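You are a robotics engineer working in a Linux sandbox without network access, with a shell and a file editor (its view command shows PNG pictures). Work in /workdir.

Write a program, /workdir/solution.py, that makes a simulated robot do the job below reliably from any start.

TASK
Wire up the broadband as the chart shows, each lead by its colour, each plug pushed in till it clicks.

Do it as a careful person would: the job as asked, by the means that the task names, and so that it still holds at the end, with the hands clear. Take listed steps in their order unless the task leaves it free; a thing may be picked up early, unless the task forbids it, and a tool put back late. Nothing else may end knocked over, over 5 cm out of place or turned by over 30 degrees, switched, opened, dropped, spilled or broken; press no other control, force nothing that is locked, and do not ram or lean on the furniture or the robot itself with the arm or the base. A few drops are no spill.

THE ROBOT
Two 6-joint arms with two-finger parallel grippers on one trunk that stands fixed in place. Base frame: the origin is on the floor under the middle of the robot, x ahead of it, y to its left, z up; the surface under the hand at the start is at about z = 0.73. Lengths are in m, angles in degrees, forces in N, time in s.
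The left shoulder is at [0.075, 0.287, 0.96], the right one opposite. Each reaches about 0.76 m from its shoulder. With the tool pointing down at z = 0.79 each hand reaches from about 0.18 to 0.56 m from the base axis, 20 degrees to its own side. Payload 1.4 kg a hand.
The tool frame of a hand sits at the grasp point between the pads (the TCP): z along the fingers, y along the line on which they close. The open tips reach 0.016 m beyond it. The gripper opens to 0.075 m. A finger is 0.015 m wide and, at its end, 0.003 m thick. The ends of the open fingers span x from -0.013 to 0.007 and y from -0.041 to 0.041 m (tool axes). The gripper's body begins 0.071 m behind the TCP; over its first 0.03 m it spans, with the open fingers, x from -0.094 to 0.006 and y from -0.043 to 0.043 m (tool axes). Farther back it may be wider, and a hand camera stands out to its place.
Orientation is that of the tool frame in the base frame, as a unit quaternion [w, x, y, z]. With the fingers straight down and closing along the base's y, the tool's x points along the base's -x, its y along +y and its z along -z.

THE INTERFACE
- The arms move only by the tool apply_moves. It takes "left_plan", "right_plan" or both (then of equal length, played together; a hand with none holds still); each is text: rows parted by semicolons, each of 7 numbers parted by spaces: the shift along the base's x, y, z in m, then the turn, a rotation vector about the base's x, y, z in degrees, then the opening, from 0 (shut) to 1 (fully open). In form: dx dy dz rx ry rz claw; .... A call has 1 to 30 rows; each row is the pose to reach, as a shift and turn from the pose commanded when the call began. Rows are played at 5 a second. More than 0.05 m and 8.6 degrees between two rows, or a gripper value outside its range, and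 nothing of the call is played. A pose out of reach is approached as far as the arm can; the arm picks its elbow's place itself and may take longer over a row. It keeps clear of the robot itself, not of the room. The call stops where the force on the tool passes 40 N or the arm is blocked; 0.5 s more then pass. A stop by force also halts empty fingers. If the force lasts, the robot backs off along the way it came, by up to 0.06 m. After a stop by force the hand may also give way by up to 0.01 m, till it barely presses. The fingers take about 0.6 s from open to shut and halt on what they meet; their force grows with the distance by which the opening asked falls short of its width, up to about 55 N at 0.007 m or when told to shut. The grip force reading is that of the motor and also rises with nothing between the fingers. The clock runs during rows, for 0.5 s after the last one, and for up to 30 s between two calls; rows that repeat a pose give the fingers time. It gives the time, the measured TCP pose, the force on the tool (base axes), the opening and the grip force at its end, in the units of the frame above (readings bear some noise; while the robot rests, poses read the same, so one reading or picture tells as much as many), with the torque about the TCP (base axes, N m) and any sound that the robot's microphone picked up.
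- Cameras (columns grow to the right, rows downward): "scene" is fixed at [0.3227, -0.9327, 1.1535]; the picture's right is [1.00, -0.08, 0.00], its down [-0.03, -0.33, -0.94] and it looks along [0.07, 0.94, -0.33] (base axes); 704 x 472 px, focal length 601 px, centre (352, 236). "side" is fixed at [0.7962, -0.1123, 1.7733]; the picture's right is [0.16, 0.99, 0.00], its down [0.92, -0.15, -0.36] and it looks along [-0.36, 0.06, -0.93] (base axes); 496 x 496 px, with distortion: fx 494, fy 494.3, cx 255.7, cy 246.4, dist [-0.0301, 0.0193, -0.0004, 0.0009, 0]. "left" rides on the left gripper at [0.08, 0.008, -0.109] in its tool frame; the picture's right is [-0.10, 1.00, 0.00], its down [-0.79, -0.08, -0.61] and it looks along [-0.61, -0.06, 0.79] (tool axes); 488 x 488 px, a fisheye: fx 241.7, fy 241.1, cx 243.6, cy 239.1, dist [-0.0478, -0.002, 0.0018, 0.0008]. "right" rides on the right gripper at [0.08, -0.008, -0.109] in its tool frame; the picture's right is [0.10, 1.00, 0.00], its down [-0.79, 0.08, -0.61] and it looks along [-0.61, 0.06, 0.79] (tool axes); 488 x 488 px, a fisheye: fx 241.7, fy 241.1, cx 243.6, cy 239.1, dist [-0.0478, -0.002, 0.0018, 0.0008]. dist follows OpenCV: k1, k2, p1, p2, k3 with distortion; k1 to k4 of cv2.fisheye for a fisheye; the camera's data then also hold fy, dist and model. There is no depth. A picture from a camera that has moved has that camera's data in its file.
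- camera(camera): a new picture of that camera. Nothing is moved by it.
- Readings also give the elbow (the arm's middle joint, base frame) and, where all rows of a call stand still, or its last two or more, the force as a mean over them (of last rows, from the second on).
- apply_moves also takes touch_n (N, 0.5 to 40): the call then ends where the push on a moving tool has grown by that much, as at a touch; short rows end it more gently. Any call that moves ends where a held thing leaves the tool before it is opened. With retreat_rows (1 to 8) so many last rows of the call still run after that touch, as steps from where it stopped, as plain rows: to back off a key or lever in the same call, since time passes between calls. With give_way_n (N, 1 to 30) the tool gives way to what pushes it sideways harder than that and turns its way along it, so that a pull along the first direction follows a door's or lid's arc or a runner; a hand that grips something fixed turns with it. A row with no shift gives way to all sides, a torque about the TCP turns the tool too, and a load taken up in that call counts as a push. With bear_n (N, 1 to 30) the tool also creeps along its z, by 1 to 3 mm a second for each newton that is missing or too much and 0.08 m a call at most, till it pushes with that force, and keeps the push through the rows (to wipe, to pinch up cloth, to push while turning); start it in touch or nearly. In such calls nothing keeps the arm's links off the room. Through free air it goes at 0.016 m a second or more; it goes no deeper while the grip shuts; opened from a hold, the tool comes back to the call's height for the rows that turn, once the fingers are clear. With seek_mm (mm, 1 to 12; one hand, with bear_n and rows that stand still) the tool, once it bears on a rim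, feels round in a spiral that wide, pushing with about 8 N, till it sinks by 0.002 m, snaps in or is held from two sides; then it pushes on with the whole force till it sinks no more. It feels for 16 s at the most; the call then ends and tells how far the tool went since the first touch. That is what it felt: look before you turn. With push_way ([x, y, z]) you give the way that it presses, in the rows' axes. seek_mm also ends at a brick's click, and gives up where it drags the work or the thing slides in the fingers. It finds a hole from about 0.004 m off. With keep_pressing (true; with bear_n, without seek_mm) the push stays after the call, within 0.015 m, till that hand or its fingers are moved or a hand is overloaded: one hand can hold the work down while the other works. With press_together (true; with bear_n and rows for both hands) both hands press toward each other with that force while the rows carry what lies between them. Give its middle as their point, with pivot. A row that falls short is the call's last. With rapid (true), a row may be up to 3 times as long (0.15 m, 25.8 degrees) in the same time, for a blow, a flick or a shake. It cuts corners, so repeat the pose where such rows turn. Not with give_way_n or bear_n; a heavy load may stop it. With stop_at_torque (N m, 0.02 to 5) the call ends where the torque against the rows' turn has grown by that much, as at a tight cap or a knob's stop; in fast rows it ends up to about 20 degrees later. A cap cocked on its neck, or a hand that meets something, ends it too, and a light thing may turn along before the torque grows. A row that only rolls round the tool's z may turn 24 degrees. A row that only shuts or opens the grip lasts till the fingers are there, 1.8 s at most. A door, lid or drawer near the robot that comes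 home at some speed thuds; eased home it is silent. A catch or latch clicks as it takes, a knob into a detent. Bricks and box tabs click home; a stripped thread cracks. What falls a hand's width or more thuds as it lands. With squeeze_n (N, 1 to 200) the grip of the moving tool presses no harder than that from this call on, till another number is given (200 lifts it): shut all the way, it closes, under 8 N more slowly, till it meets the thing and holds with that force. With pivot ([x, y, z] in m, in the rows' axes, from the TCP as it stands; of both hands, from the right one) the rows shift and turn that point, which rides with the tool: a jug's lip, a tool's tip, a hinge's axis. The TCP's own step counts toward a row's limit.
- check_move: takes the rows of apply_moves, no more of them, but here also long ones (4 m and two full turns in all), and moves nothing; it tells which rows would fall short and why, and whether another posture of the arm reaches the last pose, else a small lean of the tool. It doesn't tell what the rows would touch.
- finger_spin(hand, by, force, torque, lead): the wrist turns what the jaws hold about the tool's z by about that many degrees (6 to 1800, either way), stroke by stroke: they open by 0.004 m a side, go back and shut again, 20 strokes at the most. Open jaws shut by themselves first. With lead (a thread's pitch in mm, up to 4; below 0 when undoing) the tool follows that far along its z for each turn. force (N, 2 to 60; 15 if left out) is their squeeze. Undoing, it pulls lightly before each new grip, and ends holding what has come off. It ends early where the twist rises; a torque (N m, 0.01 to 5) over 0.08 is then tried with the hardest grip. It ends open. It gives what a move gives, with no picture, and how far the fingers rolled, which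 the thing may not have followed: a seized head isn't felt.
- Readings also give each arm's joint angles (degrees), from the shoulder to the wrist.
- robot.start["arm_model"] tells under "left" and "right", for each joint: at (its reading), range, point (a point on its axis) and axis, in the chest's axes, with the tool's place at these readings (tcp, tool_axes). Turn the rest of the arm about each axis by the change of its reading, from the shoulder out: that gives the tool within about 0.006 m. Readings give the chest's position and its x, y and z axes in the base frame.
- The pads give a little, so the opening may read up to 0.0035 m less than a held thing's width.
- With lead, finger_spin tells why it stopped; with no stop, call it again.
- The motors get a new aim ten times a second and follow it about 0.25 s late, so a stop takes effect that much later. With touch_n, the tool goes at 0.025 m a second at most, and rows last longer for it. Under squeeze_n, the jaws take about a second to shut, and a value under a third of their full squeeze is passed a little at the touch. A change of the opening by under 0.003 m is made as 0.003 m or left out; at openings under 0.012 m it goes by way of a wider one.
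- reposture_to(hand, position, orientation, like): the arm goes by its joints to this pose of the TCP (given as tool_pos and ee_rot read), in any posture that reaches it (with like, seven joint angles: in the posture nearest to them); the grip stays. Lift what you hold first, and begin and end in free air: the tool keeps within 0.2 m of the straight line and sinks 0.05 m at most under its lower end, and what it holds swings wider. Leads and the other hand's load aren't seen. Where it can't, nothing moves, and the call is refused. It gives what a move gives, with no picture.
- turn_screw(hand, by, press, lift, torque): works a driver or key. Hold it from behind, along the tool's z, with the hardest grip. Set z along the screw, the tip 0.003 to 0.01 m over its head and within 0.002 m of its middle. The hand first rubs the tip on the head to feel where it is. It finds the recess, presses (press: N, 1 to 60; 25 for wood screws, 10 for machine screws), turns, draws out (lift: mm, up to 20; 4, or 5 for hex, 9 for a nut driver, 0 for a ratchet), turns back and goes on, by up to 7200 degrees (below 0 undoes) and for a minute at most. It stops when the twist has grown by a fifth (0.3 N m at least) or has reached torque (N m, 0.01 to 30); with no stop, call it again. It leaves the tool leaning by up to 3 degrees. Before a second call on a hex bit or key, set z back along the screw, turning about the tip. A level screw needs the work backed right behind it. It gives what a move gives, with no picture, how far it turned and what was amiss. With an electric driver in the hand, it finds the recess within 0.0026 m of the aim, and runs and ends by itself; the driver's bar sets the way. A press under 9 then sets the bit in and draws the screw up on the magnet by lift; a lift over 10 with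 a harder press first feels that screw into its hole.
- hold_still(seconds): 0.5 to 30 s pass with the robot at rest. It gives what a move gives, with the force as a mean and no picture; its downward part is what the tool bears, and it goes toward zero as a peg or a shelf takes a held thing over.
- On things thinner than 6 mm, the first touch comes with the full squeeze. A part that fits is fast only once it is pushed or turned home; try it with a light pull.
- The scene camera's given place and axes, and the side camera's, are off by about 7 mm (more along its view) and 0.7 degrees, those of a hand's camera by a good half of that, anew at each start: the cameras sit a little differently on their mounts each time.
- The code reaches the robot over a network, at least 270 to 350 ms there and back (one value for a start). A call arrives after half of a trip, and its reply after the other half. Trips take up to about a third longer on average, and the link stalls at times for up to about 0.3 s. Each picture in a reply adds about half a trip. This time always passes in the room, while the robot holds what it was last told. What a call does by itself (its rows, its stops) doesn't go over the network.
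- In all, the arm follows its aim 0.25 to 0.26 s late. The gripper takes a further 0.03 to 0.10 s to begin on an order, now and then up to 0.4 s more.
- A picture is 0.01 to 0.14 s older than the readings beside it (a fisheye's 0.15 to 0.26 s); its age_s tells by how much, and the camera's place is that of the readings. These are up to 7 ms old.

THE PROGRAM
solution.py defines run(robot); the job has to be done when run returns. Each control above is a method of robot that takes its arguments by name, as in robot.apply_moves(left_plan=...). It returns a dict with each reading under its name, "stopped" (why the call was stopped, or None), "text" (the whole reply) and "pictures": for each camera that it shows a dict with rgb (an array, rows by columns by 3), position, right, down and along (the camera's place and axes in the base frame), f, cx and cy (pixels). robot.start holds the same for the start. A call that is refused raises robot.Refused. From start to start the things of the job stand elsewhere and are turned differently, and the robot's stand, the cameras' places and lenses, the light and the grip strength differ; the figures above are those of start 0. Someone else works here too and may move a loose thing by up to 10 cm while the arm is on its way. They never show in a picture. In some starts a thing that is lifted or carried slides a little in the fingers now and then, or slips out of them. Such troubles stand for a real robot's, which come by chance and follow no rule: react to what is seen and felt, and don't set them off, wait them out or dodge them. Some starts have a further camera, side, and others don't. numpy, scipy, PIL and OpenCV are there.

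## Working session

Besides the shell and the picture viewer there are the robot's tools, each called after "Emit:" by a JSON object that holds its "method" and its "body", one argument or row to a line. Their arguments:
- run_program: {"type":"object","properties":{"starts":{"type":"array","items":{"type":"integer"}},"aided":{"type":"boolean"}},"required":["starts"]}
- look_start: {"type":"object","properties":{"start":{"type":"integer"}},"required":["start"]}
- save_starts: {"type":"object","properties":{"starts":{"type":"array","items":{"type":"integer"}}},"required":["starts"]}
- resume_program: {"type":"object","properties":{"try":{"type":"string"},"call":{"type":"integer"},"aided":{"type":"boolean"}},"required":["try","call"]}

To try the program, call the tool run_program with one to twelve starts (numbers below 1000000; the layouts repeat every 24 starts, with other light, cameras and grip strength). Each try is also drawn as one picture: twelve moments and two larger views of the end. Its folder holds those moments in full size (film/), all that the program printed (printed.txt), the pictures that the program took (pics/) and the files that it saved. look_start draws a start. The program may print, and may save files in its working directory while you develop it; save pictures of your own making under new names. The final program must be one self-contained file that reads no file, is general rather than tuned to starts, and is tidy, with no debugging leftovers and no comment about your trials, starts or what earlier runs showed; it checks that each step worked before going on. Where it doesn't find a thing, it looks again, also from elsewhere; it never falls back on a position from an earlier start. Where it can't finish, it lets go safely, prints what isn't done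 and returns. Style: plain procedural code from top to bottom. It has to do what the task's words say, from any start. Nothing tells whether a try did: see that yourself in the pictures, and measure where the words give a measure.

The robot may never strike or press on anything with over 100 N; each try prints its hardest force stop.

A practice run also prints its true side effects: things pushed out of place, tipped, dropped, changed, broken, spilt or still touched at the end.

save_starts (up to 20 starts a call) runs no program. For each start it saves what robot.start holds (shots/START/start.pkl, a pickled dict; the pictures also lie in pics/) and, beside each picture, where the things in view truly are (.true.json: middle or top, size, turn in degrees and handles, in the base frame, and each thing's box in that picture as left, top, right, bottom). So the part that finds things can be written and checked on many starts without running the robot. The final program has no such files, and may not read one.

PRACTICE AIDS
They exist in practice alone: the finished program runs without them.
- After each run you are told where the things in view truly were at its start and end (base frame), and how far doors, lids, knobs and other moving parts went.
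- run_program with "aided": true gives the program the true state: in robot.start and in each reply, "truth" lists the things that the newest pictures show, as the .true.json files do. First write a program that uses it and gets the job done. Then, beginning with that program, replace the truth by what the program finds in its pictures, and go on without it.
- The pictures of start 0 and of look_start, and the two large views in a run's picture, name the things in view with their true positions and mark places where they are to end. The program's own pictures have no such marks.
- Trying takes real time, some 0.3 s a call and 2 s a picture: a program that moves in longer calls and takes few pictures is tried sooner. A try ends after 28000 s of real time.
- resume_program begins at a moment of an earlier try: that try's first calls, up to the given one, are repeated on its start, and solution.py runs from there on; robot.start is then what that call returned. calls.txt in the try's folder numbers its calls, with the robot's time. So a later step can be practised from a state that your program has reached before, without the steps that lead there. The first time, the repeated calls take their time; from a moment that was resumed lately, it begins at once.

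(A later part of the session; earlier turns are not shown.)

View /workdir/runs/039_start206/film.png

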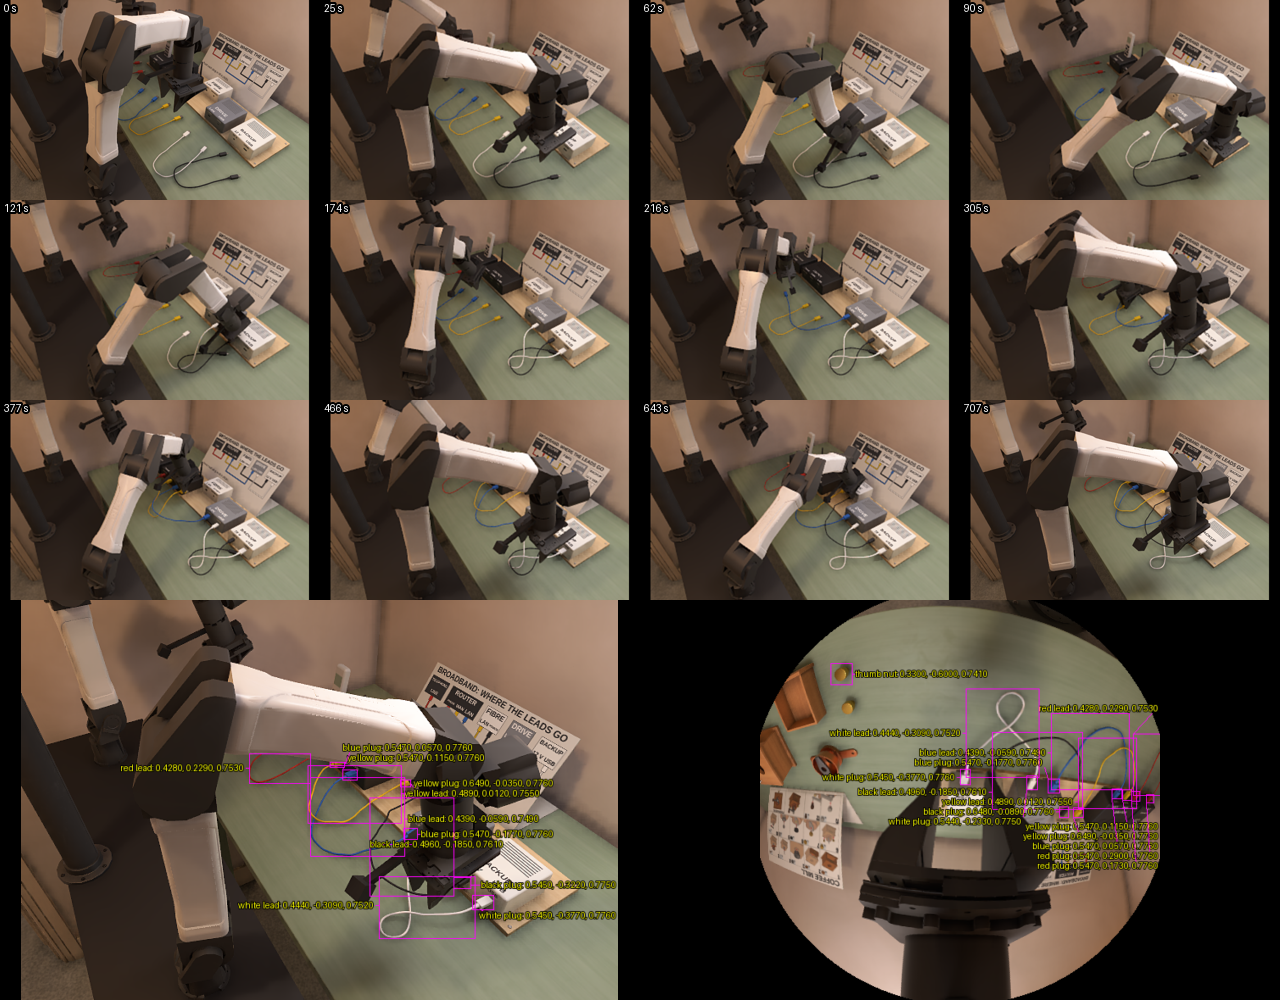

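```bash
cd /workdir; cat src/00_head.py src/01_const.py src/10_geom.py
```

```text
"""Wires up the broadband: five leads, ten plugs, each pushed home in the socket that the chart gives it.

Lengths are in mm, angles in degrees and poses are 4 x 4 matrices. The arms' readings are some degrees off, so
every picture of a hand camera is matched with a model of the board that carries the devices, and all aiming
is done in the board's frame: x into the sockets, y to the left, z up, the origin on the table at its front edge.
"""
import collections
import functools
import itertools
from types import SimpleNamespace

import cv2
import numpy as np
from scipy.ndimage import gaussian_filter1d
from scipy.spatial.transform import Rotation


# ---------------------------------------------------------------- the board, the leads and the chart

# The board and its devices as rounded boxes: x from, x to, y from, y to, z from, z to, edge radius.
BOXES = {
    'board': (-2.2, 197.5, -405, 405, 0, 12, 0),
    'TELEPHONE': (0, 119, 262.5, 377.5, 12.4, 74, 5.5),
    'ROUTER': (0, 129.3, 49.8, 240.2, 12.4, 74, 5.5),
    'FIBRE': (102, 191.6, -87, 22.2, 12.2, 74, 3.6),
    'DRIVE': (0, 129.3, -232.4, -118.3, 12.2, 74, 4.2),
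    'BACKUP': (0, 126.3, -377.2, -263, 12.8, 74, 3.6),
}
DARK_DEVICES = ('TELEPHONE', 'ROUTER', 'DRIVE')
# Sockets by device and label: kind, y and z. Then each kind's hole: width and height.
SOCKETS = {
    ('TELEPHONE', 'LINE'): ('RJ45', 320, 46),
    ('ROUTER', 'PHONE'): ('RJ45', 203, 46),
    ('ROUTER', 'WAN'): ('RJ45', 145, 46),
    ('ROUTER', 'LAN'): ('RJ45', 87, 46),
    ('FIBRE', 'LAN'): ('RJ45', -5.3, 46),
    ('FIBRE', 'POWER'): ('barrel', -59.3, 46),
    ('DRIVE', 'LAN'): ('RJ45', -147.2, 46),
    ('DRIVE', 'USB'): ('USB-C', -203.2, 46),
    ('BACKUP', '12 V'): ('barrel', -292, 46),
    ('BACKUP', 'USB'): ('USB-A', -348, 46),
}
HOLES = {'RJ45': (12.9, 8.9), 'barrel': (6.7, 6.7), 'USB-C': (9.4, 3.4), 'USB-A': (13.3, 5.9)}
# Type sizes of the sockets' labels, on the front and on the top. Then y and type size of the devices' names.
LABEL_SIZES = {'LINE': (11.45, 14.1), 'PHONE': (11.1, 11.4), 'WAN': (11.1, 14.1), 'LAN': (11.45, 14.1),
               'POWER': (10.9, 10.7), 'USB': (11.1, 13.5), '12 V': (11.1, 13.6)}
NAMES = {'TELEPHONE': (320.2, 11.45), 'ROUTER': (145.1, 16.85), 'FIBRE': (-31.7, 20.8),
         'DRIVE': (-175.1, 21.05), 'BACKUP': (-319.9, 16.2)}
# How high the labels stand on a front; how far behind the front the labels and the name stand on a top.
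LABEL_HEIGHT, LABEL_DEPTH, NAME_DEPTH = 63.4, 11.3, 35.6
# Letters as an advance and pen strokes (x y x y ...), in hundredths of the type size.
LETTERS = {
    ' ': (28,),
    '1': (56, '12 52 30 63 30 6', '12 5 47 5'),
    '2': (56, '11 52 17 61 28 64 39 61 44 51 40 40 15 18 10 6 46 6'),
    'A': (72, '10 6 36 63 62 6', '20 23 52 23'),
    'B': (72, '42 36 52 39 56 49 54 59 43 63 14 63 14 6 44 6 56 9 61 20 57 31 42 36 14 36'),
    'C': (72, '61 53 52 62 39 64 20 57 11 35 20 12 39 5 53 8 62 17'),
    'D': (72, '14 6 14 63 36 63 54 56 61 35 54 13 37 6 14 6'),
    'E': (67, '56 63 14 63 14 6 57 6', '14 35 52 35'),
    'F': (61, '52 63 14 63 14 6', '14 32 50 32'),
    'H': (72, '14 6 14 63', '58 6 58 63', '14 35 58 35'),
    'I': (28, '14 63 14 6'),
    'K': (72, '14 6 14 63', '60 63 16 26', '32 37 62 6'),
    'L': (61, '14 63 14 6 52 6'),
    'N': (72, '14 6 14 63 58 6 58 63'),
    'O': (78, '39 64 59 57 67 35 59 12 39 5 19 12 11 35 19 57 39 64'),
    'P': (67, '14 6 14 63 42 63 53 58 56 47 52 35 41 30 14 30'),
    'R': (72, '14 6 14 63 45 63 56 58 59 48 55 37 44 32 14 32', '42 30 60 6'),
    'S': (67, '54 53 46 63 33 64 19 61 13 50 20 40 48 30 56 19 49 7 33 4 17 8 10 18'),
    'T': (61, '7 63 54 63', '30 63 30 6'),
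    'U': (72, '13 63 13 26 19 10 36 5 53 10 59 26 59 63'),
    'V': (67, '8 63 33 6 59 63'),
    'W': (94, '8 63 26 6 47 62 68 6 86 63'),
}


# Plugs, in their own frame (x ahead, the origin in the body's front face): the body's width and height,
# then the nose's length, width and height.
PLUGS = {'RJ45': (15, 13, 12, 11.7, 7.7), 'barrel': (12, 12, 9.5, 5.5, 5.5),
         'USB-A': (16, 10, 8, 12.1, 4.7), 'USB-C': (13, 9, 6.5, 8.2, 2.4)}
BODY, BOOT, ROUNDING = 27.5, 11, 0.4            # lengths of a plug's body and boot, and the body's edge radius
SEAT = 0.8                                      # gap between the device and the body of a plug that is home
CORD, CORD_SPAN, CORD_WIDTH = 385, 290, 4.4     # a cord's length, how far it reaches without pulling, and its width

# The chart: each lead's colour and its two sockets.
CHART = {
    'red': (('TELEPHONE', 'LINE'), ('ROUTER', 'PHONE')),
    'yellow': (('ROUTER', 'WAN'), ('FIBRE', 'LAN')),
    'blue': (('ROUTER', 'LAN'), ('DRIVE', 'LAN')),
    'black': (('FIBRE', 'POWER'), ('BACKUP', '12 V')),
    'white': (('DRIVE', 'USB'), ('BACKUP', 'USB')),
}
COLOUR = {socket: colour for colour, ends in CHART.items() for socket in ends}
MATE = {socket: mate for a, b in CHART.values() for socket, mate in ((a, b), (b, a))}


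# ---------------------------------------------------------------- the robot and the room

SIDE = {'left': 1, 'right': -1}
JOINTS = [0, 1, 3, 4, 5, 6]                     # those of an arm's seven joints that move
STIFFNESS = np.array([80, 80, 80, 10, 10, 10])  # of these joints, in N m per radian
BENT_ELBOW, TABLE_ELBOW = 28, 46                # the elbow's least bend: in general, and with the hand at the table
PUSH_ELBOW = 7                                  # bend to spare at a socket, as a push straightens the arm
BENDS = ((2, 0), (3, -3.5), (3, 3.5), (2, -3.8), (2, 3.8))  # joints and how far their play may take them
FULL_OPENING, PAD_GIVE = 75, 1.0                # the opening reads less than a held thing's width by the pads' give
LENS_RADIUS = 250                               # of a hand camera's round picture, in pixels

# The hand, in its tool frame. Of each pair the second entry is the finger on the robot's outer side.
FINGER_TIP, TIP_REST = 15.1, 1.3                # the fingertips' z, and their height when they rest on the table
FINGER_HEIGHTS = (12, 0, -13, -26, -40, -50, -60)
FINGER_THICKNESS = ((2.63, 4.72, 7.31, 13.0, 18.8, 23.3, 25.2), (3.89, 5.9, 8.39, 13.9, 19.7, 23.7, 23.8))
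FINGER_GAP = (0.31, 1.41)
FINGER_FRONT = ((-13.0, 10), (-23.4, -5), (-32.6, -20), (-42.4, -35))
WRIST_X, WRIST_RADIUS = -41.0, 27.8
HAND_BODY = [[x, y, z] for x in (8, -60) for y in (-48, 48) for z in (-62, -95)]
HAND_WRIST = [[-35, y, z] for y in (-30, 30) for z in (-90, -150)]
# Balls (x, y, z, radius) that enclose the camera, the wrist and the gripper's body.
HAND_BALLS = [[80, 0, -109, 24], [-41, 0, -150, 40], [-41, 0, -230, 50]]
HAND_BALLS += [[x, y, -85, 15] for x in (-8, -45, -80) for y in (-35, 35)]

SEARCH_MIDDLE = (560, -40, 730)                 # the board is searched for all round this point of the base frame
STAND_FRONT, STAND_TOP = 205, 90                # the robot's stand: its front in the base frame, its top over the table
TABLE_EDGE, LEFT_BOUND = -326, 500              # the table's near edge, and how far to the left the hands may go


# ---------------------------------------------------------------- how the work is done

GRID = 0.5                                      # step at which the print on the devices is matched
PLUG_LEVEL = 7                                  # height at which maps of the table are drawn
WOOD_TINT = np.array([0.2, 0.15])               # how the board's hue differs from the table's
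LEAST_FIT = {'red': 0.35, 'yellow': 0.35, 'blue': 0.41, 'black': 0.5, 'white': 0.57}  # for a shape to count as a plug
SURVEYS = ((385, 0), (440, -50), (350, 30))     # places to look over the table from: ahead of the base, and outward
INSPECTIONS = ((30, 0), (15, 8), (0, 12), (-10, 18), (-25, 24))  # places to look at a plug from: ahead of it, and pitch
CRUISE, HOP = 100, 65                           # the tool's height as it travels; a plug's lift over a hanging cord
TAUT = 16                                       # how far the hand falls behind when a cord has come taut
PLAYS = (16, 9)                                 # how much wider than a plug the fingers open: freely, and hemmed in
PITCHES = (36, 39, 42, 33, 45, 30, 48, 51)      # of the fingers for plugging in, the best first
STEEP_PITCHES = (14, 0, 28, 40)                 # of the fingers for shifting a plug on the table
AIMS = (0, 0, 2, -2)                            # how far above a socket's middle one push after another aims
PUSH, HARD_PUSH, PULL = 22, 28, -18             # in N
WIGGLES = (0.3, -0.3, 0.45, -0.45)              # in N m
WOBBLY = 'USB-C'                                # its nose is so short that a pull on the cord sets it askew
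STUCK = 7                                       # so many stopped moves in a row mean that an arm is stuck
ROUNDS = 100                                    # tries at a plug, all plugs together

# ---------------------------------------------------------------- geometry and pictures

def pose(position=(0, 0, 0), turn=(0, 0, 0)):
    """Pose from a position and a rotation vector."""
    out = np.eye(4)
    out[:3, :3] = cv2.Rodrigues(np.radians(np.array(turn, float)))[0]
    out[:3, 3] = position
    return out


def turn_of(frame):
    return Rotation.from_matrix(frame[:3, :3]).as_rotvec(degrees=True)


def inverse(frame):
    return np.linalg.inv(frame)


def carry(frame, points):
    return np.asarray(points, float) @ frame[:3, :3].T + frame[:3, 3]


def unit(vectors):
    return vectors / (np.linalg.norm(vectors, axis=-1, keepdims=True) + 1e-12)


def nudged(frame, step, pivot=None):
    """The frame shifted by step[:3] and turned by step[3:] about the pivot (its own origin if none is given)."""
    pivot = frame[:3, 3] if pivot is None else pivot
    return pose(pivot + step[:3], step[3:]) @ pose(-pivot) @ frame


def level_grid(xs, ys, z):
    """Points at one height, by rows of the same x."""
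    return np.stack(np.broadcast_arrays(xs[:, None], ys[None], z), -1)


def lens(picture, points):
    """Pixels of points given in a fisheye camera's own frame."""
    x, y, z = points[..., 0], points[..., 1], points[..., 2]
    radius = np.sqrt(x * x + y * y) + 1e-9
    angle = np.minimum(np.arctan2(radius, z), 1.5)
    k, square = [float(v) for v in picture['dist']], angle * angle
    scale = angle * (1 + square * (k[0] + square * (k[1] + square * (k[2] + square * k[3])))) / radius
    return np.stack([picture['f'] * scale * x + picture['cx'], picture['fy'] * scale * y + picture['cy']], -1)


def project(picture, camera, points):
    return lens(picture, (np.asarray(points, float) - camera[:3, 3]) @ camera[:3, :3])


def sample(image, pixels, how=cv2.INTER_LINEAR):
    """Image values at a two-dimensional array of pixels; zero outside the image."""
    return cv2.remap(image, pixels.astype(np.float32), None, how)


def blurred(image, sigma):
    return cv2.GaussianBlur(image, (0, 0), sigma)


def disc(radius):
    return cv2.getStructuringElement(cv2.MORPH_ELLIPSE, (2 * int(round(radius)) + 1,) * 2)


def prepared(picture):
    """The picture with the forms of it that the searches below work on."""
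    rgb = picture['rgb'].astype(np.float32)
    rows, columns = np.indices(rgb.shape[:2])
    inside = np.hypot(columns - picture['cx'], rows - picture['cy']) < LENS_RADIUS
    log = np.log(blurred(rgb, 0.8) + 12)
    tint = np.dstack([log.mean(2), log[..., 0] - log[..., 1], log[..., 1] - log[..., 2]])
    return dict(picture, colour=rgb, grey=rgb.mean(2), tint=tint, inside=inside)


def peak_offset(before, at, after):
    """Where the parabola through three neighbouring values has its top."""
    return np.clip(0.5 * (before - after) / np.minimum(before - 2 * at + after, -1e-9), -1, 1)


def find_edges(picture, camera, points, tangents, reach, image, signed):
    """Looks across each model edge for the strongest step; gives its pixel, the normal and the step's size."""
    pixels = project(picture, camera, points)
    along = unit(project(picture, camera, points + 0.1 * tangents) - pixels)
    normals = np.stack([along[:, 1], -along[:, 0]], 1)
    offsets = np.arange(-reach - 1, reach + 1.01, 0.25)
    lines = pixels[:, None] + normals[:, None] * offsets[:, None]
    profile = sum(sample(image, lines + side * along[:, None], cv2.INTER_CUBIC) for side in (-1, 0, 1)) / 3
    profile = profile.reshape(len(points), len(offsets), -1)
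    level = np.sqrt(np.abs(profile[:, 8:] + profile[:, :-8]).mean(2) + 10)
    change = profile[:, 8:] - profile[:, :-8]
    if signed:
        step = change.mean(2) / level
    else:
        step = np.sqrt(change.mean(2) ** 2 + 6 * change.var(2)) / level
    best, index = step.argmax(1), np.arange(len(points))
    inner = np.clip(best, 1, step.shape[1] - 2)
    offset = offsets[4:-4][inner] + 0.25 * peak_offset(*(step[index, inner + k] for k in (-1, 0, 1)))
    return pixels + normals * offset[:, None], normals, np.where(best == inner, step[index, inner], 0)


def solve(residuals, start, spread, softness, rounds=6):
    """Robust least squares, with a prior of the given spread about zero."""
    values, prior = np.array(start, float), np.diag(1 / np.square(np.array(spread, float)))
    for _ in range(rounds):
        errors = residuals(values)
        slopes = np.array([residuals(values + 0.01 * e) - errors for e in np.eye(len(values))]).T / 0.01
        weighted = slopes.T / (1 + (errors / softness) ** 2)
        values = values - np.linalg.solve(weighted @ slopes + prior, weighted @ errors + prior @ values)
    return values
```

```bash
cd /workdir; cat src/20_hand.py src/30_board.py
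```

```text
# ---------------------------------------------------------------- the hand in its own camera

def finger_outline(hand, width, side):
    """One finger's outer and inner outline, as its hand's camera sees them, in the tool frame."""
    thickness, gap = FINGER_THICKNESS[side == SIDE[hand]], FINGER_GAP[side == SIDE[hand]]
    outer = np.array([[7.1, side * (width / 2 + t), z] for t, z in zip(thickness, FINGER_HEIGHTS)])
    inner = np.array([[x, side * (width / 2 + gap), z] for x, z in FINGER_FRONT])
    return outer, inner


def hand_edges(hand, width, mount):
    """Points and tangents on the outlines of the fingers and the wrist, the dark side to the tangent's right."""
    points, tangents = [], []
    for side in (1, -1):
        outer, inner = finger_outline(hand, width, side)
        for line, sense in [(outer, side)] + [(inner, -side)] * (width > 40):
            for a, b in zip(line[:-1], line[1:]):
                points += [a + part * (b - a) for part in (0.15, 0.38, 0.62, 0.85)]
                tangents += [unit(b - a) * sense] * 4
        points.append([7.0, side * (width / 2 + 0.8), FINGER_TIP])
        tangents.append([0, 1, 0])
        offset = mount[:2, 3] - [WRIST_X, 0.24 * SIDE[hand]]
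        angle = np.arctan2(offset[1], offset[0]) + side * np.arccos(WRIST_RADIUS / np.linalg.norm(offset))
        for z in np.linspace(-100, -122, 6):
            points.append([*(mount[:2, 3] - offset + WRIST_RADIUS * np.array([np.cos(angle), np.sin(angle)])), z])
            tangents.append([0, 0, -side])
    return np.array(points, float), np.array(tangents, float)


def fit_mount(hand, nominal, shots):
    """The camera's true pose in the tool frame from (picture, opening) pairs, and the share of edges that fit."""
    best = (nominal, 0.0)
    smooth = [blurred(picture['grey'], 0.7) for picture, _ in shots]
    for guess in [(0, 0, 0), (5, 0, 5), (-5, 0, -5), (5, 0, -5), (-5, 0, 5)]:
        step = np.array([*guess, 0, 0, 0], float)
        for reach in (14, 10, 6, 4, 2, 2):
            mount, found = nudged(nominal, step), []
            for (picture, width), image in zip(shots, smooth):
                points, tangents = hand_edges(hand, width, mount)
                pixels, normals, strength = find_edges(picture, mount, points, tangents, reach, image, True)
                keep = strength > 0.8
                found.append((points[keep], pixels[keep], normals[keep]))
            points, pixels, normals = (np.concatenate(part) for part in zip(*found))

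            def misfit(values):
                return ((project(shots[0][0], nudged(nominal, values), points) - pixels) * normals).sum(1) / 0.5

            step = solve(misfit, step, [4, 4, 4, 0.3, 0.3, 0.3], 0.4 * reach, 4)
        share = np.sum(np.abs(misfit(step)) < 1) / sum(len(hand_edges(hand, w, mount)[0]) for _, w in shots)
        if share > best[1]:
            best = (nudged(nominal, step), share)
    return best


def hand_mask(picture, hand, mount, width):
    """Where the hand's own fingers and body hide the room."""
    mask = np.zeros(picture['grey'].shape, np.uint8)
    shapes = [HAND_BODY, HAND_WRIST]
    for side in (1, -1):
        outer, inner = finger_outline(hand, width, side)
        tip = [[x, side * (width / 2 + y), FINGER_TIP] for x in (7, -8) for y in (0, 2.5)]
        sections = [tip] + [[[x, y, z] for x in (a[0], -13 + 0.65 * (z - 10)) for y in (a[1], inner[0, 1])]
                            for a in [*outer, outer[-1] - [0, 0, 12]] for z in [a[2]]]
        shapes += [a + b for a, b in zip(sections[:-1], sections[1:])]
    for shape in shapes:
        corners = np.round(project(picture, mount, shape) * 16).astype(np.int32)
        cv2.fillConvexPoly(mask, cv2.convexHull(corners), 1, shift=4)
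    return mask > 0


# ---------------------------------------------------------------- the board in a hand camera

def drawn_mark(half_size, draw):
    """A mark drawn finely and reduced to the matching grid; draw gets a canvas and a map from mm to its pixels."""
    columns, rows = (2 * int(np.ceil(h / GRID)) + 1 for h in half_size)
    canvas = np.zeros((rows * 8, columns * 8), np.uint8)
    middle = np.array([columns, rows]) * 4 - 0.5
    draw(canvas, lambda mm: np.round((middle + np.array(mm) * [1, -1] * 8 / GRID) * 16).astype(np.int32))
    return cv2.resize(canvas.astype(np.float32) / 255, (columns, rows), interpolation=cv2.INTER_AREA)


def word_mark(text, size):
    length = sum(LETTERS[letter][0] for letter in text)

    def draw(canvas, to_pixels):
        left = -length / 2
        for letter in text:
            for stroke in LETTERS[letter][1:]:
                points = (np.array(stroke.split(), float).reshape(-1, 2) + [left, -34.5]) * size / 100
                cv2.polylines(canvas, [to_pixels(points)], False, 255, int(0.13 * size * 8 / GRID), shift=4)
            left += LETTERS[letter][0]

    return drawn_mark((length * size / 200 + 1, 0.345 * size + 2), draw)


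def hole_mark(kind, outlined):
    half = np.array(HOLES[kind]) / 2
    angles = np.radians(np.arange(0, 360, 15))
    circle, square = np.c_[np.cos(angles), np.sin(angles)], np.array([[1, 1], [-1, 1], [-1, -1], [1, -1]])
    shape = circle if kind == 'barrel' else square

    def draw(canvas, to_pixels):
        if outlined:
            cv2.fillPoly(canvas, [to_pixels(shape * (half + 1))], 255, shift=4)
        cv2.fillPoly(canvas, [to_pixels(shape * half)], 0 if outlined else 255, shift=4)

    return drawn_mark(half + 3.5, draw) * (1 if outlined else -1)


def board_marks():
    """The words and sockets on the devices: middle, the way down their rows, and how they look."""
    marks, on_front, on_top = [], np.array([0, 0, -1.0]), np.array([-1.0, 0, 0])
    for device, (name_y, name_size) in NAMES.items():
        front, top = BOXES[device][0], BOXES[device][5]
        ink, outlined = 1 if device in DARK_DEVICES else -1, device in ('TELEPHONE', 'ROUTER')
        marks.append((np.array([front + NAME_DEPTH, name_y, top]), on_top, ink * word_mark(device, name_size)))
        for label in (label for owner, label in SOCKETS if owner == device):
            (kind, y, z), (front_size, top_size) = SOCKETS[device, label], LABEL_SIZES[label]
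            marks.append((np.array([front, y + 0.2, LABEL_HEIGHT]), on_front, ink * word_mark(label, front_size)))
            marks.append((np.array([front + LABEL_DEPTH, y + 0.2, top]), on_top, ink * word_mark(label, top_size)))
            marks.append((np.array([front, y, z], float), on_front, hole_mark(kind, outlined)))
    return marks


def first_hit(origin, directions):
    """For rays from the origin: how far (in their lengths) the nearest box is, its index and the axis of the face."""
    corners = np.array(list(BOXES.values()), float)[:, :6].reshape(-1, 3, 2)
    spans = (corners[None] - origin[:, None]) / (directions[:, None, :, None] + 1e-12)
    enter, leave = spans.min(3), spans.max(3).min(2)
    distance = np.where((enter.max(2) < leave) & (leave > 0), enter.max(2), np.inf)
    box, index = distance.argmin(1), np.arange(len(directions))
    return distance[index, box], box, enter[index, box].argmax(1)


def board_outline(eye):
    """Points and tangents on those edges of the boxes that stand out against what lies behind them."""
    points, tangents = [], []
    for name, box in BOXES.items():
        radius = box[6]
        core = np.reshape(box[:6], (3, 2)) + [radius, -radius]
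        for axis, ends in itertools.product(range(3), itertools.product((0, 1), repeat=2)):
            others = [a for a in range(3) if a != axis]
            corner, outward = np.zeros(3), np.zeros(3)
            corner[others], outward[others] = core[others, ends], np.array(ends) * 2 - 1
            facing = ((eye - corner) * outward)[others] > radius
            if facing[0] == facing[1] or core[axis, 1] - core[axis, 0] < 20:
                continue
            normal = unit(np.cross(corner - eye, np.eye(3)[axis]))
            corner += radius * normal * np.sign(normal @ outward)
            for place in np.arange(core[axis, 0] + 4, core[axis, 1] - 3, 14 if name == 'board' else 8):
                points.append(corner + place * np.eye(3)[axis])
                tangents.append(np.eye(3)[axis])
    points, tangents = np.array(points), np.array(tangents)
    seen = first_hit(eye, points - eye)[0] > 1 - 6 / np.linalg.norm(points - eye, axis=1)
    return points[seen], tangents[seen]


def match_marks(picture, camera, marks, clear, reach):
    """Finds the marks within reach pixels of where the camera pose puts them: index, pixel and likeness."""
    found, across = [], np.array([0, -1.0, 0])
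    eye = camera[:3, 3]
    for index, (middle, down, image) in enumerate(marks):
        centre, right, below = project(picture, camera, [middle, middle + across, middle + down])
        scale = np.linalg.norm([right - centre, below - centre], axis=1)
        if scale.min() < 0.3 or np.cross(across, down) @ (middle - eye) < 0 or np.abs(centre - 244).max() > 250:
            continue
        margin = np.minimum(np.ceil(reach / scale / GRID).astype(int) + 1, 50)
        u, v = ((np.arange(n + 2 * m) - (n - 1) / 2 - m) * GRID for n, m in zip(image.shape[::-1], margin))
        points = middle + u[None, :, None] * across + v[:, None, None] * down
        pixels = project(picture, camera, points)
        inner = np.s_[margin[1]:-margin[1], margin[0]:-margin[0]]
        mask = (sample(clear, pixels[inner]) > 0.99).astype(np.float32)
        sigma = 0.9 / scale / GRID
        template = cv2.GaussianBlur(image, (0, 0), sigmaX=sigma[0], sigmaY=sigma[1], borderType=cv2.BORDER_CONSTANT)
        share = (np.abs(template) * mask).sum() / np.abs(template).sum()
        if share < 0.5 or first_hit(eye, (middle - eye)[None])[0][0] < 0.98:
            continue
        patch = sample(picture['grey'], pixels, cv2.INTER_CUBIC)
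        score = np.nan_to_num(cv2.matchTemplate(patch, template, cv2.TM_CCOEFF_NORMED, mask=mask), posinf=0, neginf=0)
        row, column = np.unravel_index(score.argmax(), score.shape)
        if 0 < row < score.shape[0] - 1 and 0 < column < score.shape[1] - 1 and score[row, column] > 0.55:
            shift_u = column - margin[0] + peak_offset(*score[row, column - 1:column + 2])
            shift_v = row - margin[1] + peak_offset(*score[row - 1:row + 2, column])
            pixel = project(picture, camera, middle + GRID * (shift_u * across + shift_v * down))
            found.append((index, pixel, min(score[row, column], 1.0) * share ** 0.25))
    return found


def track_board(picture, prior, marks, hidden, reaches, spread):
    """Refines the camera's pose in the board's frame; gives it and the number of marks that agree with it."""
    step, pivot = np.zeros(6), carry(prior, [0, 0, 100])
    smooth = blurred(picture['colour'], 0.7)
    for reach in reaches:
        camera = nudged(prior, step, pivot)
        size = 2 * min(reach, 4) + 1
        clear = cv2.erode((picture['inside'] & ~hidden).astype(np.float32), np.ones((size, size)))
        found = match_marks(picture, camera, marks, clear, reach)
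        middles = np.array([marks[index][0] for index, _, _ in found]).reshape(-1, 3)
        centres = np.array([pixel for _, pixel, _ in found]).reshape(-1, 2)
        trust = np.array([1 / (0.15 + 1.5 * (1 - likeness)) for _, _, likeness in found])[:, None]
        points, tangents = board_outline(camera[:3, 3])
        seen = sample(clear, project(picture, camera, points)[None])[0] > 0.99
        if not seen.any():
            return prior, 0
        pixels, normals, strength = find_edges(picture, camera, points[seen], tangents[seen], reach, smooth, False)
        keep = strength > 0.7
        points, pixels, normals = points[seen][keep], pixels[keep], normals[keep]

        def misfit(values):
            moved = nudged(prior, values, pivot)
            edges = ((project(picture, moved, points) - pixels) * normals).sum(1) / 1.2
            return np.r_[((project(picture, moved, middles) - centres) * trust).ravel(), edges]

        softness = np.r_[np.full(centres.size, 1.5), np.full(len(points), 0.5)]
        for scale in (reach, 1):
            step = solve(misfit, step, spread, softness * scale, 4)
    camera = nudged(prior, step, pivot)
    agreeing = np.linalg.norm(project(picture, camera, middles) - centres, axis=1) < 1.2
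    return camera, int(agreeing.sum())


def search_board(picture, camera, hidden, seed):
    """The camera's rough pose in the board's frame, from its pose in the robot's, by the board's pattern of colours."""
    random = np.random.default_rng(seed)
    eye = np.array([-300, camera[1, 3], 250])
    aims = random.uniform([-50, -440, 0], [150, 440, 70], (1200, 3))
    aims[::2] *= [0.3, 1, 0.4]
    directions = aims - eye
    distance, box, axis = first_hit(eye, directions)
    on_table = np.isinf(distance)
    points = eye + directions * np.where(on_table, -eye[2] / directions[:, 2], distance)[:, None]
    light = np.where(on_table, 0, np.array([0.3, -1, -1, 0.5, -0.1, 0.5])[box] - 0.3 * (axis != 2))
    red = np.where(on_table, -0.1, np.array([0.25, 0.05, 0.05, 0.07, 0.03, 0.07])[box])
    keep = np.flatnonzero(points[:, 0] < 190)[:700]
    points, expected = points[keep].astype(np.float32), np.c_[light, red][keep].astype(np.float32)
    image = np.dstack([blurred(picture['tint'][..., :2].copy(), 1.5), picture['inside'] & ~hidden]).astype(np.float32)
    start = pose(-np.array(SEARCH_MIDDLE, float)) @ camera
    mean, spread = np.zeros(6), np.diag([45.0, 110, 10, 4, 4, 6]) ** 2
    for count in (4000, 2000, 1000, 600, 600, 600, 600, 600, 600, 600):
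        steps = random.multivariate_normal(mean, spread, count)
        axes = (Rotation.from_rotvec(steps[:, 3:], degrees=True).as_matrix() @ start[:3, :3]).astype(np.float32)
        seen = sample(image, lens(picture, (points - (start[:3, 3] + steps[:, None, :3]).astype(np.float32)) @ axes))
        weight = seen[..., 2:] / (seen[..., 2:].sum(1, keepdims=True) + 1e-6)
        a, b = (v - (v * weight).sum(1, keepdims=True) for v in (seen[..., :2], expected[None]))
        likeness = (a * b * weight).sum(1) / np.sqrt((a * a * weight).sum(1) * (b * b * weight).sum(1) + 1e-12)
        best = steps[np.argsort(-likeness.sum(1) * np.minimum(seen[..., 2].mean(1) / 0.35, 1))[:40]]
        mean, spread = best[:20].mean(0), 1.3 * np.cov(best.T)
    return nudged(start, mean)
```

```bash
cd /workdir; cat src/40_arm.py src/55_held.py src/60_rig.py
```

```text
# ---------------------------------------------------------------- the arms' geometry

def difference(a, b):
    """The shift and turn that take pose b to pose a."""
    return np.r_[a[:3, 3] - b[:3, 3], turn_of(a @ inverse(b))]


def arm_model(start, hand):
    """The arm's six joints and its tool in the base frame, at the start's readings."""
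    model = start['arm_model'][hand]
    chest = pose(np.array(start['chest position']) * 1000)
    chest[:3, :3] = np.transpose(start['chest axes'])
    axes = Rotation.from_matrix(np.transpose(model['tool_axes']))
    tool = pose(np.array(model['tcp']) * 1000, axes.as_rotvec(degrees=True))
    return {'at': np.array(model['at'])[JOINTS], 'range': np.array(model['range'])[JOINTS], 'tool': chest @ tool,
            'axes': unit(np.array(model['axis'])[JOINTS] @ chest[:3, :3].T),
            'points': carry(chest, np.array(model['point'])[JOINTS] * 1000)}


def arm_pose(model, angles):
    """The tool's pose at these joint angles, and how a degree of each joint shifts and turns it."""
    frame, axes, points = np.eye(4), [], []
    for axis, point, change in zip(model['axes'], model['points'], angles - model['at']):
        axes.append(frame[:3, :3] @ axis)
        points.append(carry(frame, point))
        frame = frame @ pose(point, axis * change) @ pose(-point)
    tool = frame @ model['tool']
    return tool, np.c_[np.radians(np.cross(axes, tool[:3, 3] - np.array(points))), axes].T


def arm_angles(model, tool, offsets=0):
    """Joint angles for a pose of the tool, and their margin to the limits (below zero: out of reach)."""
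    angles = model['at'].copy()
    low, high = model['range'].T
    for _ in range(40):
        reached, slopes = arm_pose(model, angles + offsets)
        error = difference(tool, reached)
        if np.abs(error).max() < 0.01:
            return angles, min((angles - low).min(), (high - angles).min())
        step = np.linalg.solve(slopes.T @ slopes + 0.002 * np.eye(6), slopes.T @ error)
        angles = np.clip(angles + step * min(1, 20 / np.abs(step).max()), low - 15, high + 15)
    return angles, -15


def tilted(pitch, yaw=0):
    """The tool with its fingers pointing down and, by the pitch, ahead; they close across the heading."""
    return pose(turn=(0, 0, yaw)) @ pose(turn=(0, 180 - pitch, 0))


# ---------------------------------------------------------------- a plug seen from behind

def ground_likeness(view, tint):
    """How much tints look like the table or the board in this view, in light or shade."""
    change = (tint - view['ground'])[..., 1:]
    nearest = np.clip(change @ WOOD_TINT / (WOOD_TINT @ WOOD_TINT), 0, 1.3)[..., None] * WOOD_TINT
    return np.exp(-np.square((change - nearest) / (0.08, 0.11)).sum(-1))


def cross_edges(view, kind, plug):
    """Seen from behind, a plug's cross edges lie at angles about its y axis through the camera. Gives the camera's
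    place in the plug's frame, angles, and at each how plain an edge is and how much ground shows, both for a strip
    over the middle and for one beside the boot."""
    width, height = PLUGS[kind][:2]
    camera = inverse(plug) @ view['camera']
    eye = camera[:3, 3]
    corners = np.array([[-BODY, height / 2], [0, height / 2 + 1]]) - eye[::2]
    rear, front = np.arctan2(corners[:, 1], corners[:, 0])
    angles = np.arange(rear - 0.3, front + 0.2, 0.0008)
    reach = np.interp(angles, [rear, max(front, rear + 0.01)], np.linalg.norm(corners, axis=1))
    plainness, ground = [], []
    beside_boot = np.linspace(3.9, width / 2 - 1.2, 4)
    for across in (np.linspace(-1, 1, 9) * (width / 2 - 2.5), np.r_[-beside_boot, beside_boot]):
        pixels = project(view['picture'], camera, np.stack(np.broadcast_arrays(
            (eye[0] + reach * np.cos(angles))[:, None], across, (eye[2] + reach * np.sin(angles))[:, None]), -1))
        strip = np.sqrt(np.abs(sample(view['picture']['colour'], pixels, cv2.INTER_CUBIC)) + 5)
        steps = np.gradient(gaussian_filter1d(strip, 4, axis=0), axis=0) * 10
        step = (np.median(steps, 1) + steps.mean(1)) / 2
        plainness.append(np.log1p(np.sqrt(step.mean(1) ** 2 + 4 * step.var(1)) / 0.15))
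        ground.append(ground_likeness(view, sample(view['picture']['tint'], pixels).mean(1)))
    return eye, angles, plainness, ground


def fit_from_behind(view, kind, plug, steps, trust):
    """The likeliest of the given steps (ahead, up, nose down) of a plug about its middle, and how well it fits.
    The trust says how strongly small steps are preferred."""
    _, height, length, _, nose_height = PLUGS[kind]
    eye, angles, (middle, sides), (middle_ground, sides_ground) = cross_edges(view, kind, plug)
    ahead, up, turn = steps.T[..., None] * [[[1]], [[1]], [[np.pi / 180]]]

    def angle_of(x, z):
        x = np.array(x, float) + BODY / 2
        return np.arctan2(up - x * np.sin(turn) + z * np.cos(turn) - eye[2],
                          ahead - BODY / 2 + x * np.cos(turn) + z * np.sin(turn) - eye[0])

    def between(low, high, values):
        return np.interp(np.linspace(low, high, 12), angles, values)

    top, back = height / 2 - ROUNDING, ROUNDING - BODY
    nose, front, rear, bottom = angle_of([length, -ROUNDING, back, back], np.array([nose_height / 2, top, top, -top])).T
    highest, top_face = np.maximum(front, rear), (front - rear) / 0.02
    score = np.interp(highest, angles, middle) + np.interp(bottom, angles, sides)
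    score += np.clip(top_face, 0, 1) * (np.interp(rear, angles, middle) - 0.7)
    score += 0.5 * np.clip((nose - highest) / 0.012, 0, 1) * (np.interp(nose, angles, middle) - 1.2)
    for low, high, edges, weight in ((rear, front, middle, np.clip(top_face - 1, 0, 1)), (bottom, rear, sides, 0.6)):
        inside = between(low + 0.014, high - 0.014, edges)
        score -= weight * (inside.max(0) + inside.mean(0) - 1) / 2
    score += 1.5 * between(highest, highest + 0.03, middle_ground).mean(0)
    score -= 3 * between(highest - 0.04, highest, middle_ground).mean(0)
    score += (between(bottom - 0.03, bottom, sides_ground) - between(bottom, bottom + 0.03, sides_ground)).mean(0)
    best = np.argmax(score - trust * (np.log1p(np.square(steps / (2, 1, 2)).sum(1)) + np.square(steps[:, 0] / 4)))
    step = np.array([steps[best, 0], 0, steps[best, 1], 0, steps[best, 2], 0])
    return plug @ nudged(np.eye(4), step, np.array([-BODY / 2, 0, 0])), score[best]


def fit_held(view, kind, plug, trust):
    """Where a plug sits between the fingers, from where it was thought to sit, and how well that fits."""
    grid = np.stack(np.meshgrid(np.arange(-4, 4.1, 1), np.arange(-6, 6.1, 0.2), np.arange(-30, 30.1, 1)), -1)
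    return fit_from_behind(view, kind, plug, grid.reshape(-1, 3), trust)


# ---------------------------------------------------------------- moving and looking

def read_tool(reading, hand):
    w, x, y, z = reading[hand + '_ee_rot']
    return pose(np.array(reading[hand + '_tool_pos']) * 1000, Rotation.from_quat([x, y, z, w]).as_rotvec(degrees=True))


def read_camera(picture):
    axes = Rotation.from_matrix(np.transpose([picture['right'], picture['down'], picture['along']]))
    return pose(np.array(picture['position']) * 1000, axes.as_rotvec(degrees=True))


def read_width(rig, hand):
    return rig.reading[hand + '_grip_width'] * 1000


def read_joints(rig, hand):
    return np.array(rig.reading[hand + '_joint angles'])[JOINTS]


def new_rig(robot):
    """All that the program knows of the robot. The errors are the board's pose and both arms' joint offsets."""
    start = robot.start
    return SimpleNamespace(
        robot=robot, reading=start, marks=board_marks(), active=None, seated=set(), clicks=0, latched=0, stops=0,
        models={hand: arm_model(start, hand) for hand in SIDE},
        openings={hand: start[hand + '_grip_width'] * 1000 for hand in SIDE},
        mounts={hand: inverse(read_tool(start, hand)) @ read_camera(start['pictures'][hand]) for hand in SIDE},
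        errors=np.zeros(16), doubt=np.diag(np.square([60, 120, 3, 1] + [2, 0.6, 0.8, 2.5, 2, 3] * 2)).astype(float),
        drifts={hand: np.zeros(6) for hand in SIDE}, grounds={hand: np.zeros(3) for hand in SIDE})


def board_pose(errors):
    return pose(SEARCH_MIDDLE + errors[:3], (0, 0, errors[3]))


def offsets_of(errors, hand):
    return errors[4:10] if hand == 'left' else errors[10:]


def modelled_tool(rig, hand, errors):
    model, angles = rig.models[hand], read_joints(rig, hand)
    error = arm_pose(model, angles + offsets_of(errors, hand))[0] @ inverse(arm_pose(model, angles)[0])
    return inverse(board_pose(errors)) @ error @ read_tool(rig.reading, hand)


def tool_now(rig, hand):
    """Where the tool truly is, in the board's frame."""
    return nudged(modelled_tool(rig, hand, rig.errors), rig.drifts[hand])


def reading_for(rig, hand, goal):
    """The pose to be read when the tool is truly at the goal, and the joints' margin there. A stretched arm
    goes unsteadily, so the elbow has to stay bent, most of all for a grip on the table."""
    model = rig.models[hand]
    tool = board_pose(rig.errors) @ nudged(goal, -rig.drifts[hand])
    angles, margin = arm_angles(model, tool, offsets_of(rig.errors, hand))
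    error = arm_pose(model, angles + offsets_of(rig.errors, hand))[0] @ inverse(arm_pose(model, angles)[0])
    return inverse(error) @ tool, min(margin, angles[2] - (TABLE_ELBOW if goal[2, 3] < 35 else BENT_ELBOW))


def learn(rig, hand, tool):
    """Takes a measured pose of the tool into the errors; what they leave unexplained holds for the next moves."""
    errors, noise = rig.errors, np.diag(np.square([1.2, 1.2, 1.2, 0.3, 0.3, 0.3]))
    for _ in range(3):
        modelled = modelled_tool(rig, hand, errors)
        others = [modelled_tool(rig, hand, errors + 0.01 * e) for e in np.eye(16)]
        slopes = np.array([difference(other, modelled) for other in others]).T / 0.01
        news, spread = difference(tool, modelled) + slopes @ (errors - rig.errors), slopes @ rig.doubt @ slopes.T
        surprise = news @ np.linalg.solve(spread + noise, news) / 20
        gain = rig.doubt @ slopes.T @ np.linalg.inv(spread + noise * max(surprise, 1))
        errors = rig.errors + gain @ news
    rig.errors = errors
    rig.doubt = rig.doubt - gain @ slopes @ rig.doubt + np.diag([0] * 4 + [0.001] * 12)
    rig.drifts[hand] = difference(tool, modelled_tool(rig, hand, errors))


def listen(rig, reply):
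    """Counts the clicks of plugs that go home, and how many are latched; one that comes out pops."""
    heard = ' '.join(line for line in reply['text'].splitlines() if line.startswith('heard'))
    clicks = heard.count('snap') + heard.count('click')
    rig.clicks += clicks
    rig.latched += clicks - heard.count('pop')
    return reply


def play(rig, hand, steps):
    """Plays rows of shift and turn at the hand's opening; gives why the call was stopped, if it was."""
    claw, row, rows = np.clip(rig.openings[hand] / FULL_OPENING, 0, 1), np.zeros(6), []
    for step in steps:
        change = step - row
        row = row + change / max(1, np.linalg.norm(change[:3]) / 49, np.linalg.norm(change[3:]) / 8.3)
        rows.append(' '.join('%.5f' % value for value in [*row[:3] / 1000, *row[3:], claw]))
    rig.reading = listen(rig, rig.robot.apply_moves(**{hand + '_plan': ';'.join(rows)}))
    rig.stops = rig.stops + 1 if rig.reading['stopped'] else 0
    if rig.stops == STUCK:
        raise RuntimeError('the %s arm is stuck' % hand)
    return rig.reading['stopped']


def shift(rig, hand, step, pace=30):
    """Moves the hand by a shift and turn in the robot's axes, at so many mm a row."""
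    rows = int(np.clip(np.ceil(max(np.linalg.norm(step[:3]) / pace, np.linalg.norm(step[3:]) / 6)), 1, 28))
    return play(rig, hand, [step * min(row / rows, 1) for row in range(1, rows + 2)])


def move(rig, hand, goal, pace=30):
    """Moves the tool straight to a pose in the board's frame."""
    return shift(rig, hand, difference(reading_for(rig, hand, goal)[0], read_tool(rig.reading, hand)), pace)


def set_grip(rig, hand, opening):
    rig.openings[hand] = opening
    play(rig, hand, np.zeros((2, 6)))


def snap(rig, hand):
    return prepared(listen(rig, rig.robot.camera(camera=hand))['pictures'][hand])


def look(rig, hand):
    """A view: a picture with its camera's pose in the board's frame, corrected by the board wherever that shows."""
    picture, mount = snap(rig, hand), rig.mounts[hand]
    hidden = hand_mask(picture, hand, mount, read_width(rig, hand))
    prior = tool_now(rig, hand) @ mount
    camera, marks = track_board(picture, prior, rig.marks, hidden, (8, 3, 2), [3, 3, 3, 0.7, 0.7, 0.7])
    for joint, bend in BENDS:
        if marks >= 6:
            break
        errors = rig.errors.copy()
        offsets_of(errors, hand)[joint] += bend
        guess = modelled_tool(rig, hand, errors) @ mount
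        other = track_board(picture, guess, rig.marks, hidden, (12, 6, 3, 2), [10, 10, 10, 3, 3, 3])
        if other[1] >= max(marks + 3, 5):
            camera, marks = other
    if marks >= 3:
        learn(rig, hand, camera @ inverse(mount))
    view = {'picture': picture, 'camera': camera if marks >= 3 else prior, 'marks': marks,
            'hidden': cv2.dilate(hidden.astype(np.uint8), np.ones((5, 5))) > 0}
    points = level_grid(np.linspace(-150, -15, 15), prior[1, 3] + np.linspace(-120, 120, 15), 0)
    pixels = project(picture, view['camera'], points)
    tints = sample(picture['tint'], pixels)[in_view(view, pixels)]
    if len(tints) > 20:
        rig.grounds[hand] = np.median(tints, 0)
    return dict(view, ground=rig.grounds[hand])


def find_mount(rig, hand):
    """Finds how the hand's camera sits on its mount by the fingers' outlines; again elsewhere if they show badly."""
    nominal, fits = rig.mounts[hand], []
    for x, y in ((335, 190), (370, 110), (300, 260)):
        shots, tool = [], pose((x, y * SIDE[hand] - 30, 850)) @ tilted(0)
        for opening in (FULL_OPENING, 45, 15):
            rig.openings[hand] = opening
            shift(rig, hand, difference(tool, read_tool(rig.reading, hand)))
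            set_grip(rig, hand, opening)
            shots.append((snap(rig, hand), read_width(rig, hand)))
        fits.append(fit_mount(hand, nominal, shots))
        rig.mounts[hand], share = max(fits, key=lambda fit: fit[1])
        if share > 0.65:
            break


def find_board(rig, hand):
    """Searches for the board with this hand's camera, from one place after another; gives whether it was found."""
    rig.openings[hand] = FULL_OPENING
    for attempt, (y, z) in enumerate([(150, 900), (80, 920), (220, 920), (150, 950)]):
        tool = pose((420, y * SIDE[hand] - 30, z)) @ tilted(30)
        shift(rig, hand, difference(tool, read_tool(rig.reading, hand)))
        picture, mount = snap(rig, hand), rig.mounts[hand]
        hidden = hand_mask(picture, hand, mount, read_width(rig, hand))
        rough = search_board(picture, read_tool(rig.reading, hand) @ mount, hidden, attempt)
        camera, marks = track_board(picture, rough, rig.marks, hidden, (12, 6, 3, 2), [30, 30, 30, 5, 5, 5])
        if marks >= 10:
            learn(rig, hand, camera @ inverse(mount))
            return True
    return False
```

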